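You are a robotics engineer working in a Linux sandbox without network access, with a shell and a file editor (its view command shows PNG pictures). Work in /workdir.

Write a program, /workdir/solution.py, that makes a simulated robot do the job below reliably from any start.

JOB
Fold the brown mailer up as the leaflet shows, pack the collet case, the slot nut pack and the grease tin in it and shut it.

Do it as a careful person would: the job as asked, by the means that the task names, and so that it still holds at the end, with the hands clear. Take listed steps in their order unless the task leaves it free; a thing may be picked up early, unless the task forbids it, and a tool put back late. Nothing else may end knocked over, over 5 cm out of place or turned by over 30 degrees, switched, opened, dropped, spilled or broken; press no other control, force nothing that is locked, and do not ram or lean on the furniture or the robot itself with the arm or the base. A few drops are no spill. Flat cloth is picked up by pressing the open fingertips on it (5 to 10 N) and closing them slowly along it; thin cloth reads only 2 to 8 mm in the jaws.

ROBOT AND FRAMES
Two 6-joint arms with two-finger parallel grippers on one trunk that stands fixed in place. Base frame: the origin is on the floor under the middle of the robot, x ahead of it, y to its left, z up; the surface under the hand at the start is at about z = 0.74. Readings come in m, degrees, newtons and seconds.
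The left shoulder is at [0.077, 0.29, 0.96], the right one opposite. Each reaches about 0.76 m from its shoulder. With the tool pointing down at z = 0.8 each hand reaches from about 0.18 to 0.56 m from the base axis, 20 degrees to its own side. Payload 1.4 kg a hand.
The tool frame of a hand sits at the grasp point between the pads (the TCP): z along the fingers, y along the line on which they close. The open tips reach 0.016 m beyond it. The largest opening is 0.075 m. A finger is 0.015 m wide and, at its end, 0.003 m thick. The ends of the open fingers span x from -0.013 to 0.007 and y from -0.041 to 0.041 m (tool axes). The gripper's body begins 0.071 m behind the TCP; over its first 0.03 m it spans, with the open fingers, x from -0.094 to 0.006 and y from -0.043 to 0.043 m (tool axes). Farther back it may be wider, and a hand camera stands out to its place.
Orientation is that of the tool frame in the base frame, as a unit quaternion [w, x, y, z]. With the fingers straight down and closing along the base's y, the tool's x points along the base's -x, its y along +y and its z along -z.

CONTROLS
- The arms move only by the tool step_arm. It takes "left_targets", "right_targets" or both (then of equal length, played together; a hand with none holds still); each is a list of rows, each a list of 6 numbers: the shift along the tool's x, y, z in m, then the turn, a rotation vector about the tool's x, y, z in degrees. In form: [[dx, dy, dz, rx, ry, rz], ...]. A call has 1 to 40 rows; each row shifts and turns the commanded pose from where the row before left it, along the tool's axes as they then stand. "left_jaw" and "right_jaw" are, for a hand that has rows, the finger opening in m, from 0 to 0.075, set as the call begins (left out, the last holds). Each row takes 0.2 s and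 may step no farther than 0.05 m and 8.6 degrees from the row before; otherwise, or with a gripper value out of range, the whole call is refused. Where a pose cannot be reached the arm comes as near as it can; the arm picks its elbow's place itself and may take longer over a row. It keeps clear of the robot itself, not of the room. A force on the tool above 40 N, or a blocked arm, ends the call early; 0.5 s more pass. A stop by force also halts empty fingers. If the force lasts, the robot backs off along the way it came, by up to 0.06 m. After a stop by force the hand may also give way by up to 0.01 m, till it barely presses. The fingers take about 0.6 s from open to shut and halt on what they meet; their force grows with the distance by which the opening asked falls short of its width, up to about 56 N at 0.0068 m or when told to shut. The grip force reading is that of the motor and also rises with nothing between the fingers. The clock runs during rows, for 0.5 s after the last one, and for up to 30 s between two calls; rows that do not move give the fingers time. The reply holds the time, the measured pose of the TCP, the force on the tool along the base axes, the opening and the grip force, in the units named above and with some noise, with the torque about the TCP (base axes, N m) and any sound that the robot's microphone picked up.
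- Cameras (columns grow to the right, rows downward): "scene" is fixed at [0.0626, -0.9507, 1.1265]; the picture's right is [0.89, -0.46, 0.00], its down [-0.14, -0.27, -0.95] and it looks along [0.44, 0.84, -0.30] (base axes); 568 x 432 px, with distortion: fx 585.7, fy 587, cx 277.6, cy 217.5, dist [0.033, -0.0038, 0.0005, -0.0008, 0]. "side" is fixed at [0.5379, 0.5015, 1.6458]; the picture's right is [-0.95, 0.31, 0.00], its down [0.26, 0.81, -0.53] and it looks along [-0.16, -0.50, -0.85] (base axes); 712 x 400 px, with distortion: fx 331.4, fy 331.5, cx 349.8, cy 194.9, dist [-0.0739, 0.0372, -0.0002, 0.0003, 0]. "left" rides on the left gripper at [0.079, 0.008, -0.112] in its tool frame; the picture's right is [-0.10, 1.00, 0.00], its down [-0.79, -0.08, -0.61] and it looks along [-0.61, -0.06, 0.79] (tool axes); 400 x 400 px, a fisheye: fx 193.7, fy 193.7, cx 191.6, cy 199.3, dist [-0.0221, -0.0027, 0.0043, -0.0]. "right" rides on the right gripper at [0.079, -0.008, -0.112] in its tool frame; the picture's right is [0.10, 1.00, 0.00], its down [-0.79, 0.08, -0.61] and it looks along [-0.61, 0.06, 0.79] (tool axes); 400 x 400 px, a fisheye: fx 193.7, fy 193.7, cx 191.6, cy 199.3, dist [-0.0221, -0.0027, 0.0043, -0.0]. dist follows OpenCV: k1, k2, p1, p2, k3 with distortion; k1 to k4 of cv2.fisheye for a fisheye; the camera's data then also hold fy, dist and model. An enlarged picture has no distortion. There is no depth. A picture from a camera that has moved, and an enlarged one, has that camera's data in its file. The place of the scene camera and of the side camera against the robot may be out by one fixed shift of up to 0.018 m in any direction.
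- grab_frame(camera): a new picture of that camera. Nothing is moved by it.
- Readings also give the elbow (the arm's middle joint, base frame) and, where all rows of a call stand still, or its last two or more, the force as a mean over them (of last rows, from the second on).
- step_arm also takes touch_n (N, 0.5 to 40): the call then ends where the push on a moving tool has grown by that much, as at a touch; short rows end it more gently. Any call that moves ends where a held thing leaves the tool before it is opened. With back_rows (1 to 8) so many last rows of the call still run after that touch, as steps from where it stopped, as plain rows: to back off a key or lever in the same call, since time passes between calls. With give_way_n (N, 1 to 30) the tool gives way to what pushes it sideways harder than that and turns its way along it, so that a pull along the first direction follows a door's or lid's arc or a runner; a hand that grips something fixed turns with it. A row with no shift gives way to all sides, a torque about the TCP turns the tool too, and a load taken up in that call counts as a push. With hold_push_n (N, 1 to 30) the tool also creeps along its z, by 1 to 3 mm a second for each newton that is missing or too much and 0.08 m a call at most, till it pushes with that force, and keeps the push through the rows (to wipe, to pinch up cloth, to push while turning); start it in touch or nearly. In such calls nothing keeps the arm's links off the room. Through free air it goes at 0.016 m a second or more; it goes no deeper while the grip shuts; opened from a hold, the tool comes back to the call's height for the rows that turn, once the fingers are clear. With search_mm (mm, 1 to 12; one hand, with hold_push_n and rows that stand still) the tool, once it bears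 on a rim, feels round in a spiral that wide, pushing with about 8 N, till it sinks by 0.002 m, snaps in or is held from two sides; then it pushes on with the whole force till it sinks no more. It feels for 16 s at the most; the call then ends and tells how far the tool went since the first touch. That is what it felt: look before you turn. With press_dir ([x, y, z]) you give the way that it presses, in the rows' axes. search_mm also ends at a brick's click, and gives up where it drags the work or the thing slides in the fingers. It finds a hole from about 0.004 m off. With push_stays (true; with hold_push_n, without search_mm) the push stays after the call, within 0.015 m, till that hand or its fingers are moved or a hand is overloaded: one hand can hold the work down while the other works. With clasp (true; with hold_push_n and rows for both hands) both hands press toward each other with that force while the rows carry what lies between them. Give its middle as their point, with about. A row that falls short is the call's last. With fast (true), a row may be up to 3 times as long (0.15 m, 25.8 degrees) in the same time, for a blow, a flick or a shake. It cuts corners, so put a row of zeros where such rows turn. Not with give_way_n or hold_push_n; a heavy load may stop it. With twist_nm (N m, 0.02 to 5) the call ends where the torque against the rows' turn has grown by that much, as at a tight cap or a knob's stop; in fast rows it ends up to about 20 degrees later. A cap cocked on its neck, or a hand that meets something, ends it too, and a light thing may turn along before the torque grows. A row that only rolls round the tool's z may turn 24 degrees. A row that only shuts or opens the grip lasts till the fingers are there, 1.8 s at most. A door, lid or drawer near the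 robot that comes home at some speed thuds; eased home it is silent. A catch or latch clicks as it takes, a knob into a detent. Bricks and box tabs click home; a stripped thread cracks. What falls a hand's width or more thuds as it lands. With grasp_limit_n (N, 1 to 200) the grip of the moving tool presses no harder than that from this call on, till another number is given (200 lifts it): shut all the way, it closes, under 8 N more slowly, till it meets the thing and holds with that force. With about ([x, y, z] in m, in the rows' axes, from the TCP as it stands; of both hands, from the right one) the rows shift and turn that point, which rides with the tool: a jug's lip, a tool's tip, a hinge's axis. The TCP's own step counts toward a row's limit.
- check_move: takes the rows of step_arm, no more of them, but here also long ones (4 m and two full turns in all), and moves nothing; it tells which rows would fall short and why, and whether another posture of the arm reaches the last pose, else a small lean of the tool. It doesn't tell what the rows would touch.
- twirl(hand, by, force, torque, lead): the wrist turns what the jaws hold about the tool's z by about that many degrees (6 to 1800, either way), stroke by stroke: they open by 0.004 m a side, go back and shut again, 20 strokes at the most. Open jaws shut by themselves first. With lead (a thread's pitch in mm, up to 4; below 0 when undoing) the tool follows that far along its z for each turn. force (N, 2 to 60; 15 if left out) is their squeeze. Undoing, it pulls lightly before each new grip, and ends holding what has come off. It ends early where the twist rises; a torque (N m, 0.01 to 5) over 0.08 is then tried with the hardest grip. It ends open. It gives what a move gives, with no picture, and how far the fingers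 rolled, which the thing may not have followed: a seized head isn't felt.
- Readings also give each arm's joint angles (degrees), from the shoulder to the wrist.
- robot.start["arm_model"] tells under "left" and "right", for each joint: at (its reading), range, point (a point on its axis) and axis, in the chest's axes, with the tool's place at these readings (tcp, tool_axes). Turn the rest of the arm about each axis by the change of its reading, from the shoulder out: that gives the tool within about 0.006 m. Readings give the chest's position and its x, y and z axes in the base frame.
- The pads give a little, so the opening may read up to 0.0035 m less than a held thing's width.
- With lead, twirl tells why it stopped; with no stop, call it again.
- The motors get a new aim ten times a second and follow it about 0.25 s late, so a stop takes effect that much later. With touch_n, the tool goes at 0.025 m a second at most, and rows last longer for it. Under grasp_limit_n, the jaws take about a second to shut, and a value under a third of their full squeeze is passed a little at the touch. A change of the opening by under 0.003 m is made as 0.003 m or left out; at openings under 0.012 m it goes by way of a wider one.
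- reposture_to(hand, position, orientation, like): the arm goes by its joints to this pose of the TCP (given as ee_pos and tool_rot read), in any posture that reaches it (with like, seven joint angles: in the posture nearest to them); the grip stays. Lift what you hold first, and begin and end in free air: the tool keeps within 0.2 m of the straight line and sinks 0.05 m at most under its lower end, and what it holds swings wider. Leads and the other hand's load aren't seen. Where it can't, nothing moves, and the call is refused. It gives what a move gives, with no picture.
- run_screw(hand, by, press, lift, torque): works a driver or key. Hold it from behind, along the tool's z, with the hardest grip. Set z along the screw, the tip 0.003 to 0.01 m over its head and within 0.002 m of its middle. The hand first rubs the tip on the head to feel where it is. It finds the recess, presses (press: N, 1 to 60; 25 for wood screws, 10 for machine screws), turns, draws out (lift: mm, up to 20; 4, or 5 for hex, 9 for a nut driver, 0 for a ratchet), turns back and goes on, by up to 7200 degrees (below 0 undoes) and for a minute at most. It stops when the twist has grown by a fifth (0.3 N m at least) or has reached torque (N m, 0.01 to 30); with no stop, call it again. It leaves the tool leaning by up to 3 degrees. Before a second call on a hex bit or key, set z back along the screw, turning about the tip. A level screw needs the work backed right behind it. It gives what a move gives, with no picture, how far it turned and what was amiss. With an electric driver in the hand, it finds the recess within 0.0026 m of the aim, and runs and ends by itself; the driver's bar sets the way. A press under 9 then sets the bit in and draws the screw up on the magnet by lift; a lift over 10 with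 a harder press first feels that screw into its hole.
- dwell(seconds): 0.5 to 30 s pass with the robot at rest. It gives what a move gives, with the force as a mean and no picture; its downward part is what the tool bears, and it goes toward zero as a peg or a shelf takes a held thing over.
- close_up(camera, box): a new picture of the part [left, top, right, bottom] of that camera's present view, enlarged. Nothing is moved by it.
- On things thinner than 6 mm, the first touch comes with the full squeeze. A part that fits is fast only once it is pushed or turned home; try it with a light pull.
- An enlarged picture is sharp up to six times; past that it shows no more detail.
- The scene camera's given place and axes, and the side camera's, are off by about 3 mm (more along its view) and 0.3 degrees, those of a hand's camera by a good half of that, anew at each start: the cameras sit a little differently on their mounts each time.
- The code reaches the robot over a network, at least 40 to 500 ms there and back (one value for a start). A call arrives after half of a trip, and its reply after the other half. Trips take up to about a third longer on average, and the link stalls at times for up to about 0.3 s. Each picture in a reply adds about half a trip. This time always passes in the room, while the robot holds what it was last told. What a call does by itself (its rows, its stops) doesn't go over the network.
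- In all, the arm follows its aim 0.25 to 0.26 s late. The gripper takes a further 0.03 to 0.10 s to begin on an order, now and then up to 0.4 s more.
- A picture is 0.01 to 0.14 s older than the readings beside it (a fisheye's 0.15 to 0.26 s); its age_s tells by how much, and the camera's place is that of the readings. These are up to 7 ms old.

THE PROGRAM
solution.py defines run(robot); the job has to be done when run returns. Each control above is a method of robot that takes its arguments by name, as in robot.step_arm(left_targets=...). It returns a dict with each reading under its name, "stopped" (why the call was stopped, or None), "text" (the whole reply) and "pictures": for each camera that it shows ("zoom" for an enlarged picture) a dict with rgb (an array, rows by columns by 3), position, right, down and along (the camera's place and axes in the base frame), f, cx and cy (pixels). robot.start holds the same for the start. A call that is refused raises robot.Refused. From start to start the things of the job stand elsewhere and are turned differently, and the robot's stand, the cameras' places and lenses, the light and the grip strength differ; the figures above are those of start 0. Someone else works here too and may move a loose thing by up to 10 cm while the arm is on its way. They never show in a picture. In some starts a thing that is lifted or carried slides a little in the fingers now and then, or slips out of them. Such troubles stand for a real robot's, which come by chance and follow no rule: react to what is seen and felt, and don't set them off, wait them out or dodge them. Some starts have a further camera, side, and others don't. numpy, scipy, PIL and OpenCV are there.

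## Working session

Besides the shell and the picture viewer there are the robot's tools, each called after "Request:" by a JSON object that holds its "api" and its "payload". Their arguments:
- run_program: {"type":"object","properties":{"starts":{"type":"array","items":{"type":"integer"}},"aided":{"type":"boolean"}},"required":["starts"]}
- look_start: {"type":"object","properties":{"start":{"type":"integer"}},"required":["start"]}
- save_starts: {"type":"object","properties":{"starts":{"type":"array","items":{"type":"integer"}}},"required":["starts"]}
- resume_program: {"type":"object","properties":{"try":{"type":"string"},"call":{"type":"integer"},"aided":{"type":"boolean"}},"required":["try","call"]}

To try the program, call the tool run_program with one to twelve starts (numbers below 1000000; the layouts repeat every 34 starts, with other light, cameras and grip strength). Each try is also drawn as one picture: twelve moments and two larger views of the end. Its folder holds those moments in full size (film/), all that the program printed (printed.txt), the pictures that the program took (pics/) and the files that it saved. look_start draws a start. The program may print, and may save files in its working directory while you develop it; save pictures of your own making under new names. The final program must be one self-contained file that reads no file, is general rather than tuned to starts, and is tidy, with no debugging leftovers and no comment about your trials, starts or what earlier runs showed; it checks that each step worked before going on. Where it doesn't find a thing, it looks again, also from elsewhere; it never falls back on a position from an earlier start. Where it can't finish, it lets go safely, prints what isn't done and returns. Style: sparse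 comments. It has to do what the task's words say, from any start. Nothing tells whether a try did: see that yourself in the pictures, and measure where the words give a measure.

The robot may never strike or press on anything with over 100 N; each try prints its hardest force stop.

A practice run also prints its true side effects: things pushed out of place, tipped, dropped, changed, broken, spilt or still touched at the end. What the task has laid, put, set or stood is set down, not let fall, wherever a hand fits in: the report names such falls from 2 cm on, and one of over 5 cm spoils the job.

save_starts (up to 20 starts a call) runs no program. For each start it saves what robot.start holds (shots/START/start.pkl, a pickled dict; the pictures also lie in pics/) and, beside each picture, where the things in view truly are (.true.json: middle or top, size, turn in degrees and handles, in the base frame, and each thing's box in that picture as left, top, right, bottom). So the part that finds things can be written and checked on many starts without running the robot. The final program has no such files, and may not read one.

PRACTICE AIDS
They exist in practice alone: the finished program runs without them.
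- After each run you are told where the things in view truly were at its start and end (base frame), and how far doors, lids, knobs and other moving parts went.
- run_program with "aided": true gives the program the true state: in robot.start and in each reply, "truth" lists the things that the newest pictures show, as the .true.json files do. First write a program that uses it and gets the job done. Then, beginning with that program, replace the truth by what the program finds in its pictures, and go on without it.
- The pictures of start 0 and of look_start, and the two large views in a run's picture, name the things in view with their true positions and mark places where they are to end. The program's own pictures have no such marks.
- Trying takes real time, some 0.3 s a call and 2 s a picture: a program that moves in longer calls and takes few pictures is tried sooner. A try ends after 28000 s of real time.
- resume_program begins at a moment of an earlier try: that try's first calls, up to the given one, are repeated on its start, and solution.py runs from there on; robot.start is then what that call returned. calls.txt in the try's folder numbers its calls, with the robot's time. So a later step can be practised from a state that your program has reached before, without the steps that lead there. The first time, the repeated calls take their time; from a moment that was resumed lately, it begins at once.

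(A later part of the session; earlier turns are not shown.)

```bash
cd /workdir; wc -l src/*.py; ls runs | tail -15
```

```text
  141 src/a_geom.py
   49 src/b_model.py
  219 src/c_robot.py
  321 src/d_vision.py
  203 src/e_job.py
  320 src/f_move.py
  441 src/g_fold.py
   39 src/h_pack.py
  138 src/i_close.py
   16 src/j_main.py
 1887 total
110_start84
111_start84
112_start100
113_start102
113_start103
113_start104
113_start106
113_start107
113_start108
113_start109
113_start110
113_start124
113_start127
113_start130
113_start133
```

```bash
cd /workdir; cat src/a_geom.py src/b_model.py src/c_robot.py
```

```text
"""Fold the roll-end mailer, pack the three things in it and shut it.

Lengths are in mm and angles in degrees; world z is 0 on the table top.
"""
import re
from contextlib import contextmanager, suppress

import cv2
import numpy as np
from scipy.ndimage import map_coordinates
from scipy.optimize import least_squares
from scipy.spatial.transform import Rotation

A = np.array
TABLE = A([0, 0, 740.])
UP = A([0, 0, 1.])


class Trouble(Exception):
    """A move or a step has gone wrong."""


# ---------------------------------------------------------------- geometry
def sin(a):
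    return np.sin(np.radians(a))


def cos(a):
    return np.cos(np.radians(a))


def unit(v):
    return A(v, float) / np.linalg.norm(v)


def wrap(a):
    return (a + 180) % 360 - 180


def rot(v):
    return cv2.Rodrigues(np.radians(A(v, float)))[0]


def rotvec(R):
    return np.degrees(Rotation.from_matrix(R).as_rotvec())


def Rx(a):
    return rot([a, 0, 0])


def Ry(a):
    return rot([0, a, 0])


def Rz(a):
    return rot([0, 0, a])


def aim(z, x):
    """Tool orientation with the fingers along z and the camera toward x."""
    z = unit(z)
    x = unit(x - z * np.dot(x, z))
    return np.c_[x, np.cross(z, x), z]


# ---------------------------------------------------------------- arm kinematics
LEFT, RIGHT = 1, -1
DOWN = np.diag([-1., 1, -1])
FLANGE = A([[0, 0, 1.], [0, 1, 0], [-1, 0, 0]])
WRIST = A([44, 0, 166.5])
LOW = A([-148, -88, 2, -88, 2, -118.])
HIGH = A([173, 118, 175, 88, 178, 118.])
STIFFNESS = A([80, 80, 80, 10, 10, 10.]) * 1000 * np.pi / 180


def forward(side, q):
    """Tool place and orientation, and a point and the axis of each joint."""
    p = A([60, 300 * side, 220.])
    points, axes = [p], [-side * UP]
    R = Rz(-side * q[0])
    for link, bend in (((20, 0, 0), q[1]), ((0, 0, 264), q[2] - 90), ((245, 0, 60), q[3])):
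        p = p + R @ link
        points.append(p)
        axes.append(R[:, 1])
        R = R @ Ry(bend)
    p = p + R[:, 0] * 74
    axes.append(side * R[:, 2])
    R = R @ Rz(side * (q[4] - 90))
    axes.append(-side * R[:, 0])
    R = R @ Rx(-side * q[5]) @ FLANGE
    return p + R @ WRIST, R, A(points + [p, p]), A(axes)


def inverse(side, p, R):
    """Joint angles for a tool pose; out of reach, the third is below its range."""
    w = p - R @ WRIST - [60, 300 * side, 220]
    turn = np.degrees(np.arctan2(w[1], w[0]))
    M = Rz(-turn) @ R @ FLANGE.T
    pitch = np.arctan2(-M[2, 0], M[0, 0])
    r, z = np.hypot(w[0], w[1]) - 20 - 74 * np.cos(pitch), w[2] + 74 * np.sin(pitch)
    upper, lower = 264, np.hypot(245, 60)
    c = (r * r + z * z - upper ** 2 - lower ** 2) / (2 * upper * lower)
    elbow = np.arccos(np.clip(c, -1, 1))
    q2 = np.arctan2(r, z) - np.arctan2(lower * np.sin(elbow), upper + lower * np.cos(elbow))
    q3 = elbow + np.arctan2(60, 245)
    q = np.degrees([0, q2, q3, pitch - q2 - q3 + np.pi / 2, np.pi / 2 + side * np.arcsin(np.clip(M[1, 0], -1, 1)),
                    -side * np.arctan2(-M[1, 2], M[1, 1])])
    q[0] = -side * turn
    if c > 1:
        q[2] = -100 * (c - 1)
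    return q


def leeway(q):
    """Degrees left to the nearest joint limit or to the stretched arm."""
    return min((q - LOW).min(), (HIGH - q).min(), q[2] - 24)


def hull(side, q, jaw):
    """Centres and radii of spheres that cover the fingers, the gripper, its camera and the wrist."""
    p, R, points, axes = forward(side, q)
    half = A([(0, jaw / 2, 10, 8), (-18, jaw / 2 + 4, -8, 10), (-45, jaw / 2 + 5, -26, 12), (-82, 34, -62, 22), (-10, 32, -70, 18)])
    hand = np.vstack([half, half * (1, -1, 1, 1), (81, 8 * side, -122, 26), (-44, 0, -125, 36)])
    wrist = points[4], points[4] + side * axes[4] * 80, points[3], (2 * points[3] + points[2]) / 3
    return np.vstack([p + hand[:, :3] @ R.T, wrist]), np.r_[hand[:, 3], 42, 38, 48, 36]


def lean(toward, tilt, camera):
    """Fingers down, the wrist tilted toward one compass angle and the camera turned toward another."""
    return rot(tilt * A([-sin(toward), cos(toward), 0])) @ Rz(camera + 180) @ DOWN


def askew(outward, tilt, camera, dip):
    """Jaws along a compass direction and tilted that way, then dipped toward the camera."""
    return rot(dip * A([-sin(camera), cos(camera), 0])) @ lean(outward, tilt, camera)


def fingertip(R, way, jaw):
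    """Lower corner of the pad of that finger which lies toward `way`."""
    return A([6, np.sign(R[:, 1] @ way) * jaw / 2, 16])


# ---------------------------------------------------------------- the mailer
# Its frame: u along the length, v toward the lid, z up. L is the end with u < 0.
def _mirror(outline):
    return [(-u, v) for u, v in outline[::-1]]


def _both(outline):
    return outline + _mirror(outline)


def _panels():
    ear = [(90, 57), (136.5, 57), (140, 60.5), (140, 88.5), (115.5, 102.6), (90, 105)]
    wing = [(82, 108.5), (95, 111), (104, 118), (114, 131), (125.8, 154), (125.8, 189), (82, 204.5)]
    panels = {
        'base': (None, (0, 0), (0, 1), _both([(93.2, -54), (93.2, 54)])),
        'front': ('base', (0, -54), (0, -1), _both([(90, -106.6), (90, -54)])),
        'back': ('base', (0, 54), (0, 1), _both([(90, 54), (90, 107.1)])),
        'lid': ('back', (0, 107.1), (0, 1), _both([(82, 107.1), (82, 211.7)])),
        'tuck': ('lid', (0, 211.7), (0, 1), _both([(77.3, 211.7), (77.3, 240), (74, 248), (68, 254.5), (56, 257.3)]))}
    for end, s in (('L', -1), ('R', 1)):
        for name, parent, crease, outline in (
                ('front ear', 'front', 90, [(u, -v) for u, v in ear[::-1]]),
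                ('back ear', 'back', 90, ear),
                ('wing', 'lid', 82, wing),
                ('outer', 'base', 93.2, [(93.2, -55.3), (146.3, -55.3), (146.3, 55.3), (93.2, 55.3)]),
                ('top', 'outer' + end, 146.3, [(146.3, -52), (153.1, -51.6), (153.1, 51.6), (146.3, 52)]),
                ('inner', 'top' + end, 153.1, [(153.1, -51.6), (204.2, -48.3), (204.2, 48.3), (153.1, 51.6)])):
            panels[name + end] = parent, (crease * s, 0), (s, 0), outline if s > 0 else _mirror(outline)
    return panels


# name: parent, point on the crease, way from the crease to the free edge, outline
PANELS = _panels()
NAMES = list(PANELS)
CREASES = NAMES[1:]
HALF = 1.5


def panel_frames(angles):
    """Rotation and shift that take each panel's flat (u, v, 0) into the mailer's frame."""
    frames = {'base': (np.eye(3), UP * HALF)}
    for name in CREASES:
        parent, (u, v), (du, dv), _ = PANELS[name]
        R, t = frames[parent]
        turn, p = rot(A([dv, -du, 0]) * angles.get(name, 0.)), A([u, v, 0.])
        frames[name] = R @ turn, t + R @ (p - turn @ p)
    return frames


# ---------------------------------------------------------------- the arms
BACKLASH = A([.16, .04, 0, .03, .08, .03])
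SAG = A([0, .04, .085, .34, .3, 0]) * 9.8e-3
BENCH = A([380, 0, 0.])
TIP = A([0, 0, 16.])
NO_FORCE = np.zeros(3)


def true_pose(side, q, way, fix):
    """Where the tool is at joint readings q; fix holds the offsets of the joints and of the base."""
    p, R, points, axes = forward(side, q)
    weight = np.zeros(6)
    for centre, kg, last in (((points[1] + points[2]) / 2, 1.5, 2), ((points[2] + points[3]) / 2, 1., 3),
                             (points[4], .8, 4), (p - R @ [30, 0, 90], .6, 6)):
        lever = centre - points[:last]
        weight[:last] += kg * (axes[:last, 1] * lever[:, 0] - axes[:last, 0] * lever[:, 1])
    p, R = forward(side, q + fix[:6] + SAG * weight - BACKLASH * way)[:2]
    tilt = rot(fix[9:12])
    return BENCH + tilt @ (p - BENCH) + fix[6:9], tilt @ R


class Arm:
    """One arm: its calibration, its joint friction and the pose last commanded."""

    def __init__(self, name, side, reading):
        self.name, self.side = name, side
        self.fix = np.zeros(18)
        self.lag = {1: A([.22, .55, .55, .3, .55, .43]), -1: A([.22, 1.05, .3, .65, .38, .5])}
        self.way = np.zeros(6)
        self.read(reading)
        (p, R), picture = self.shown, reading['pictures'][name]
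        self.mount = R.T @ (A(picture['position']) * 1000 - TABLE - p), R.T @ np.c_[picture['right'], picture['down'], picture['along']]
        self.jaw, self.adrift, self.gentle = self.width, False, False
        self.reset()

    def read(self, reading):
        w, x, y, z = reading[self.name + '_tool_rot']
        self.shown = A(reading[self.name + '_ee_pos']) * 1000 - TABLE, Rotation.from_quat([x, y, z, w]).as_matrix()
        self.q = inverse(self.side, *self.shown)
        self.width, self.squeeze = reading[self.name + '_width'] * 1000, reading[self.name + '_gripper_force']
        self.force = A(reading.get(self.name + '_mean force', reading[self.name + '_wrist_force']))

    def reset(self):
        self.sent, self.goal, self.trim = self.shown, self.q, np.zeros(6)
        self.push = NO_FORCE

    def pose(self, q=None):
        return true_pose(self.side, self.q if q is None else q, self.way, self.fix)

    def point(self, at=TIP):
        p, R = self.pose()
        return p + R @ at

    def solve(self, p, R):
        """Joint readings at which the tool truly has this pose."""
        pa, Ra = p, R
        for _ in range(3):
            q = inverse(self.side, pa, Ra)
            pt, Rt = self.pose(q)
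            pa, Ra = pa + p - pt, R @ Rt.T @ Ra
        return inverse(self.side, pa, Ra)

    def row(self, q, at=TIP, push=NO_FORCE):
        """Command that brings the joints to q against their friction, while the tool point pushes."""
        step = q - self.goal
        turned = (abs(step) > .06) & (np.sign(step) != self.way)
        self.way = np.where(turned, np.sign(step), self.way)
        self.trim = np.where(turned, 0, self.trim)
        self.goal, self.push = q, push
        p, R, points, axes = forward(self.side, q)
        load = np.cross(axes, p + R @ at - points) @ push / STIFFNESS
        lead = np.where(self.way > 0, self.lag[1], self.lag[-1]) * self.way
        return forward(self.side, np.clip(q + load + lead + self.trim, LOW - 1, HIGH + 1))[:2]

    def learn_lag(self):
        """After a move through free air, see how far each joint trails its command."""
        behind = (inverse(self.side, *self.sent) - self.q) * self.way
        for way, lag in self.lag.items():
            lag += np.where(self.way == way, np.clip(behind - lag, -.6, .6) * .25, 0)


class Pose:
    """The tool point `at` (tool axes) at `place` with orientation R, pushing with `push` newtons."""

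    def __init__(self, place, R, at=TIP, push=NO_FORCE):
        self.place, self.R, self.at, self.push = A(place, float), R, A(at, float), A(push, float)

    def tool(self):
        return self.place - self.R @ self.at, self.R


class Rig:
    """Both arms, moved along true world poses."""

    def __init__(self, robot):
        self.robot = robot
        self.left, self.right = Arm('left', LEFT, robot.start), Arm('right', RIGHT, robot.start)
        self.arms = self.left, self.right
        self.reading = robot.start
        self.clicks = 0

    def call(self, control, **arguments):
        reply = getattr(self.robot, control)(**arguments)
        if 'left_ee_pos' in reply:
            self.reading = reply
            self.clicks += sum(line.count('click') for line in reply['text'].split('\n') if 'heard' in line)
            for arm in self.arms:
                arm.read(reply)
        return reply

    def send(self, poses, jaws=None, squeeze=None):
        """Play lists of commanded poses, one list for each arm; `squeeze` limits the grip until the jaws are next set."""
        poses, options = {arm: list(seq) for arm, seq in poses.items()}, {}
        count = max(map(len, poses.values()))
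        rows, path = {arm: [] for arm in poses}, {arm: [arm.sent] for arm in poses}
        for i in range(count):
            steps = {arm: (path[arm][-1], seq[min(i, len(seq) - 1)]) for arm, seq in poses.items()}
            n = max(1 + int(max(np.linalg.norm(p - p0) / 48, np.linalg.norm(rotvec(R0.T @ R)) / 8.3))
                    for (p0, R0), (p, R) in steps.values())
            for arm, ((p0, R0), (p, R)) in steps.items():
                turn = rotvec(R0.T @ R) / n
                for k in range(1, n + 1):
                    rows[arm].append(np.r_[path[arm][-1][1].T @ (p - p0) / n / 1000, turn].tolist())
                    path[arm].append((p0 + (p - p0) * k / n, R0 @ rot(turn * k)))
        for arm, jaw in (jaws or {}).items():
            arm.jaw = float(np.clip(jaw, 0, 75))
            options[arm.name + '_jaw'] = arm.jaw / 1000
            if arm.gentle or squeeze:
                options['grasp_limit_n'], arm.gentle = squeeze or 200, bool(squeeze)
        for first in range(0, max(map(len, rows.values())), 40):
            targets = {arm.name + '_targets': seq[first:first + 40] for arm, seq in rows.items()}
            reply = self.call('step_arm', **targets, **options)
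            short = re.search(r'out of reach.*?row (\d+)', reply['text'])
            if reply['stopped'] or short:
                for arm in self.arms if reply['stopped'] else poses:
                    arm.reset()
                    arm.adrift = True
                    if not reply['stopped']:
                        arm.sent = path[arm][first + int(short[1]) - 1]
                raise Trouble(reply['stopped'] or 'a pose is out of reach')
        for arm in poses:
            arm.sent = path[arm][-1]
        for arm in poses:
            if np.linalg.norm(arm.pose(arm.goal)[0] - arm.pose()[0]) > 25 + 6 * np.linalg.norm(arm.push):
                arm.adrift = True
                if np.linalg.norm(arm.force) < 3:
                    arm.reset()
                raise Trouble(f'the {arm.name} hand is not where it was sent')

    def lines(self, paths, speed=100, jaws=None, rest=1, squeeze=None):
        """Straight lines through each arm's waypoints, in step, at `speed` mm a second."""
        rows = {arm: [] for arm in paths}
        last = {arm: (*arm.pose(arm.goal), arm.push) for arm in paths}
        for goals in zip(*paths.values()):
            legs, n = {}, 1
            for arm, goal in zip(paths, goals):
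                p0, R0, push0 = last[arm]
                start, turn = p0 + R0 @ goal.at, rotvec(R0.T @ goal.R)
                legs[arm], last[arm] = (goal, start, R0, turn, push0), (*goal.tool(), goal.push)
                n = max(n, 1 + int(max(np.linalg.norm(goal.place - start) / (speed * .2),
                                       np.linalg.norm(turn) / min(6, 2 + speed / 25),
                                       np.linalg.norm(goal.push - push0) / (.8 + .25 * np.linalg.norm(push0)))))
            for arm, (goal, start, R0, turn, push0) in legs.items():
                for s in np.arange(1, n + 1) / n:
                    R = R0 @ rot(turn * s)
                    q = arm.solve(start + (goal.place - start) * s - R @ goal.at, R)
                    if min((q - LOW).min(), (HIGH - q).min()) < -4:
                        raise Trouble(f'the {arm.name} arm cannot reach')
                    rows[arm].append(arm.row(q, goal.at, push0 + (goal.push - push0) * s))
        self.send({arm: seq + seq[-1:] * rest for arm, seq in rows.items()}, jaws, squeeze)

    def move(self, arm, *waypoints, jaw=None, **options):
        self.lines({arm: waypoints}, jaws=None if jaw is None else {arm: jaw}, **options)

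    def swing(self, goals, jaws=None, rest=1):
        """Joint-wise move through free air to one pose for each arm."""
        def rows(arm):
            q0, (p, R) = arm.goal, goals[arm].tool()
            q1 = arm.solve(p, R)
            n = 1 + int(max(abs(q1 - q0).max() / 7, np.linalg.norm(p - arm.pose(q0)[0]) / 35))
            way = [arm.row(q0 + (q1 - q0) * s) for s in np.arange(1, n + 1) / n]
            return way + way[-1:] * rest

        self.send({arm: rows(arm) for arm in goals}, jaws)
        for arm in goals:
            if arm.adrift and np.linalg.norm(arm.force) < 15:
                self.resync(arm)
                self.send({arm: rows(arm)})

    def resync(self, arm):
        """After a stop the robot's command is only roughly known: set it outright, in free air."""
        p, R = arm.shown
        x, y, z, w = Rotation.from_matrix(R).as_quat()
        with suppress(self.robot.Refused):
            reply = self.call('reposture_to', hand=arm.name, position=((p + TABLE + UP * 8) / 1000).tolist(),
                              orientation=[w, x, y, z], like=np.insert(arm.q, 2, 0).tolist())
            arm.reset()
            if not reply['stopped']:
                arm.sent, arm.adrift = (p + UP * 8, R), False

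    def settle(self, arm, within=1.):
        """Take out what joint friction has left of the error, in free air."""
        for _ in range(3):
            goal = arm.goal
            error = goal - arm.q
            if np.linalg.norm(arm.pose(goal)[0] - arm.pose()[0]) < within or abs(error).max() > 3:
                return
            short = np.sign(error) == arm.way
            arm.trim = arm.trim + np.where(short, error, 0)
            arm.goal = np.where(short | (abs(error) < .12), goal, arm.q)
            self.send({arm: [arm.row(goal)] * 2})

    def grip(self, arm, jaw, rows=4):
        self.send({arm: [arm.sent] * rows}, {arm: jaw})

    def wait(self, seconds):
        self.call('dwell', seconds=seconds)
```

```bash
cd /workdir; cat src/e_job.py; 
```

```text
# ---------------------------------------------------------------- the job: where things are, and looking at them
# Poses near the mailer are written for the left hand in the mailer's frame and mirrored for the right.
CORNER = A([6, 0, 16.])
ALONG = A([1, 0, 0.])
MIDDLE = A([0, 45, 0.])
END = {LEFT: 'L', RIGHT: 'R'}
SIGHTS = ((180, 30, -90, 380), (-90, 25, -90, 360), (225, 45, 300, 340), (170, 55, 250, 330), (180, 50, 180, 330),
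          (150, 40, 170, 330), (200, 12, 200, 290), (-90, 35, 180, 340), (-20, 20, -90, 280), (200, 25, 320, 300))


def flat(x, y, yaw):
    return np.r_[x, y, yaw, np.zeros(len(CREASES))]


class Job:
    def __init__(self, robot):
        self.rig = Rig(robot)
        self.arms = self.left, self.right = self.rig.arms
        self.views = [View(arm, robot.start['pictures'][arm.name]) for arm in self.arms]
        self.things = [Thing('collet case', 'blue', (64, 42, 20), (49, -3), -10), Thing('slot nut pack', 'white', (56, 38, 22), (-51, -5), 10),
                       Thing('grease tin', 'red', (44, 44, 19), (-2, -12), 0)]
        self.bench, self.stations, self.slips = None, (), []
        self.locate(flat(380, 0, -90))

    def locate(self, state):
        self.state, self.centre, self.axes = np.r_[state[:2], wrap(state[2]), state[3:]], A([*state[:2], 0]), Rz(state[2])
        self.angles = dict(zip(CREASES, state[3:]))
        points = rims(state)[0]
        self.raised = points[points[:, 2] > 10]

    def other(self, arm):
        return self.right if arm is self.left else self.left

    def at(self, arm, place, R, at=TIP, push=NO_FORCE):
        axes, hand = self.axes * [arm.side, 1, 1], A([1, arm.side, 1])
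        return Pose(self.centre + axes @ place, axes @ R * hand, at * hand, axes @ push)

    def local(self, arm, at=TIP):
        return (arm.point(at * A([1, arm.side, 1])) - self.centre) @ self.axes * [arm.side, 1, 1]

    def on_panel(self, arm, name, angles, place, R, at=TIP, push=NO_FORCE, upright=False):
        """A pose given in the flat frame of a panel; an upright hand does not turn with the panel."""
        turn, shift = panel_frames(angles)[name]
        return self.at(arm, turn @ place + shift, R if upright else turn @ R, at, turn @ push)

    def shift(self, arm, *steps, **options):
        """Let off any push, then move the hand on by these steps without turning it."""
        p, R = arm.pose(arm.goal)
        places = p + R @ TIP + np.cumsum([(0, 0, 0), *steps], 0) * [arm.side, 1, 1] @ self.axes.T
        if arm.push.any():
            with suppress(Trouble):
                self.rig.move(arm, Pose(places[0], R), rest=0)
        self.rig.move(arm, *(Pose(place, R) for place in places[1:]), **options)

    def room(self, arm, q, jaw=75, floor=-20, things=()):
        """Least distance of the hand from the room, the robot's mounting plate, raised panels and things."""
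        centres, radii = hull(arm.side, q, jaw)
        x, _, z = centres.T
        plate = np.hypot(np.maximum(x - 150, 0), np.maximum(abs(z - 130) - 35, 0))
        gap = np.minimum.reduce([self.bench.room(centres), np.r_[plate[:-4], 4 * [999]], z - floor])
        for points in (self.raised, *(thing.points() for thing in things)):
            if len(points):
                gap = np.minimum(gap, np.linalg.norm(centres[:, None] - points, axis=2).min(1))
        return (gap - radii).min()

    def ease(self, arm, pose, **more):
        """How freely the arm takes a pose: its room in mm, or twice its leeway in degrees if that is less."""
        q = inverse(arm.side, *pose.tool())
        q = q - arm.fix[:6]
        return 2 * leeway(q) if leeway(q) < 0 else min(2 * leeway(q), self.room(arm, q + arm.fix[:6], **more))

    def rest(self, arm):
        return Pose((300, 330 * arm.side, 205), lean(180, 0, 180))

    def travel(self, goals, jaws=None, rest=1):
        """Swing through free air, by way of a higher pose or the rest pose where the direct way is not free."""
        def lack(arm, *poses):
            joints = [arm.goal + arm.fix[:6], *(inverse(arm.side, *pose.tool()) for pose in poses)]
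            rooms = [self.room(arm, q, floor=25) for a, b in zip(joints, joints[1:]) for q in np.linspace(a, b, 9)]
            return max(0, min(rooms[0] - 3, rooms[-1] - 3, 20) - min(rooms), *(-leeway(q) - 4 for q in joints[1:-1]))

        for arm, goal in goals.items():
            p, R = arm.pose(arm.goal)
            up, over, home = Pose(p + UP * 50, R, np.zeros(3)), Pose(goal.place + UP * 50, goal.R, goal.at), self.rest(arm)
            ways = (), (up,), (over,), (up, over), (home,), (up, home), (home, over), (up, home, over)
            way = next((way for way in ways if not lack(arm, *way, goal)), None)
            for pose in min(ways, key=lambda way: lack(arm, *way, goal)) if way is None else way:
                self.rig.swing({arm: pose})
        self.rig.swing(goals, jaws, rest)

    def look(self, arm):
        return View(arm, self.rig.call('grab_frame', camera=arm.name)['pictures'][arm.name])

    def sight(self, arm, target, toward, tilt, camera, distance):
        """A pose from which the hand's camera sees the target above its fingers."""
        R = Rz(-90) * [arm.side, 1, 1] @ lean(toward, tilt, camera) * [1, arm.side, 1]
        return Pose(target, R, arm.mount[0] + A([-.39, 0, .92]) * distance)

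    def tour(self, arm):
        """Views of the flat mailer from as many postures of one arm as the room allows."""
        target, views = np.clip(self.centre + self.axes @ MIDDLE, (330, -50, 0), (430, 120, 0)), []
        for sight in SIGHTS:
            poses = (self.sight(arm, target + step, *sight) for step in ((0, 0, 0), (-40, 0, 0), (40, 0, 0), (0, 60, 0), (-40, 60, 0), (-80, 30, 0)))
            pose = next((pose for pose in poses if self.ease(arm, pose, floor=40) > 18 and self.clear_of_leaflet(arm, pose)), None)
            if pose:
                with suppress(Trouble):
                    self.travel({arm: pose}, rest=2)
                    arm.learn_lag()
                    views.append(self.look(arm))
        self.travel({arm: self.rest(arm)})
        return views

    def look_from_both_sides(self, nearer=0):
        middle, poses = np.clip(self.centre + self.axes @ MIDDLE, (370, -60, 0), (450, 140, 0)), {}
        for arm in self.arms:
            R = askew(90 * arm.side, 30, 180, 8)
            choice = [Pose(middle + (x - nearer, arm.side * 205, 190), R) for x in (25, 0, -25, -50, -75, -100)]
            poses[arm] = max(choice, key=lambda pose: min(self.ease(arm, pose), 20))
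        self.travel(poses, {arm: 75 for arm in poses}, rest=2)
        return [self.look(arm) for arm in poses]

    def survey(self):
        """Find the bench and the mailer, and calibrate both arms on the flat mailer."""
        self.bench = Bench(self.views)
        for tries_left in (2, 1, 0):
            self.locate(find_flat_mailer(self.views))
            self.travel({arm: self.rest(arm) for arm in self.arms}, {arm: 75 for arm in self.arms})
            self.views += self.tour(self.left) + self.tour(self.right) + self.look_from_both_sides()
            state = self.state.copy()
            good = calibrate(self.views, state)
            tell(self, f'good {[int(view in good) for view in self.views]}')
            # The last look of the left hand agrees only if the mailer has lain still all along.
            if min(sum(view.arm is arm for view in good) for arm in self.arms) > 3 and (self.views[-2] in good or not tries_left):
                self.locate(state)
                self.bench = Bench(self.views)
                return
            for arm in self.arms:
                arm.fix = np.zeros(18)
            self.views = self.look_from_both_sides(40)
        raise Trouble('the flat mailer is not seen well enough to calibrate the arms')

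    def clear_of_leaflet(self, arm, pose):
        centres, radii = hull(arm.side, inverse(arm.side, *pose.tool()), 75)
        return (self.bench.room(centres) - radii).min() > 50

    def inspect(self, changed=None):
        """Look from both sides and fit the mailer; `changed` gives the expected angle and its spread for creases just worked."""
        before, guess, spread = self.state, self.state.copy(), np.r_[8, 8, 4, np.full(len(CREASES), 2.)]
        for name, (angle, doubt) in (changed or {}).items():
            guess[3 + CREASES.index(name)], spread[3 + CREASES.index(name)] = angle, doubt
        self.locate(guess)
        for nearer in (0, 50, 25):
            try:
                self.views = self.look_from_both_sides(nearer)
            except Trouble as trouble:
                print(f'looking at the mailer: {trouble}')
                self.back_off()
                continue
            for start, doubt in self.hunches(guess, spread):
                state, wrong = fit_mailer(self.views, start, doubt, np.r_[start[:3], before[3:]])
                tell(self, f'fit {wrong:.3f}') if wrong > .008 else 0
                if wrong < .015:
                    return self.locate(state)
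        self.locate(before)
        raise Trouble('the mailer does not look as it should')

    def hunches(self, guess, spread):
        """Where to start fitting the mailer, and how freely: as expected first, then ever farther afield."""
        yield guess, spread
        if abs(guess[3:]).max() < 30:
            yield np.r_[find_flat_mailer(self.views)[:3], guess[3:]], np.maximum(spread, 4)
        yield guess, np.r_[48, 48, 24, spread[3:]]
        yield guess, np.r_[24, 24, 12, np.where(spread[3:] > 0, np.maximum(2 * spread[3:], 12), 0)]

    def back_off(self):
        """Let go and draw both hands out of the work."""
        for arm in sorted(self.arms, key=lambda arm: np.linalg.norm(arm.push)):
            arm.goal, arm.push = arm.q, NO_FORCE
            if arm.point()[2] < 170 or self.room(arm, arm.q) < 10:
                with suppress(Trouble):
                    self.rig.send({arm: [arm.row(arm.q)] * 4}, {arm: arm.width + 16})
                place, R = arm.point(), arm.pose()[1]
                back, out = -45 * R[:, 2], A([0, 50 * arm.side, 0])
                ways = [[Pose(place + step, R), Pose(place + step + UP * 60, R)] for step in (back, back / 2 + UP * 20, out + UP * 20, out + 30 * ALONG)]
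                with suppress(Trouble):
                    self.rig.move(arm, *max(ways, key=lambda way: min(self.ease(arm, way[1]), self.ease(arm, way[0]) + 20, 15)), speed=60)
            arm.adrift = True

    def attempt(self, what, step, expected, done, tries=3, needed=True):
        """Do a step and look at the mailer, again if need be, until the step's result shows."""
        for _ in range(tries):
            if done():
                return
            try:
                step()
            except Trouble as trouble:
                print(f'{what}: {trouble}')
                self.back_off()
            self.inspect(expected)
        if needed and not done():
            raise Trouble(f'{what} failed')
```

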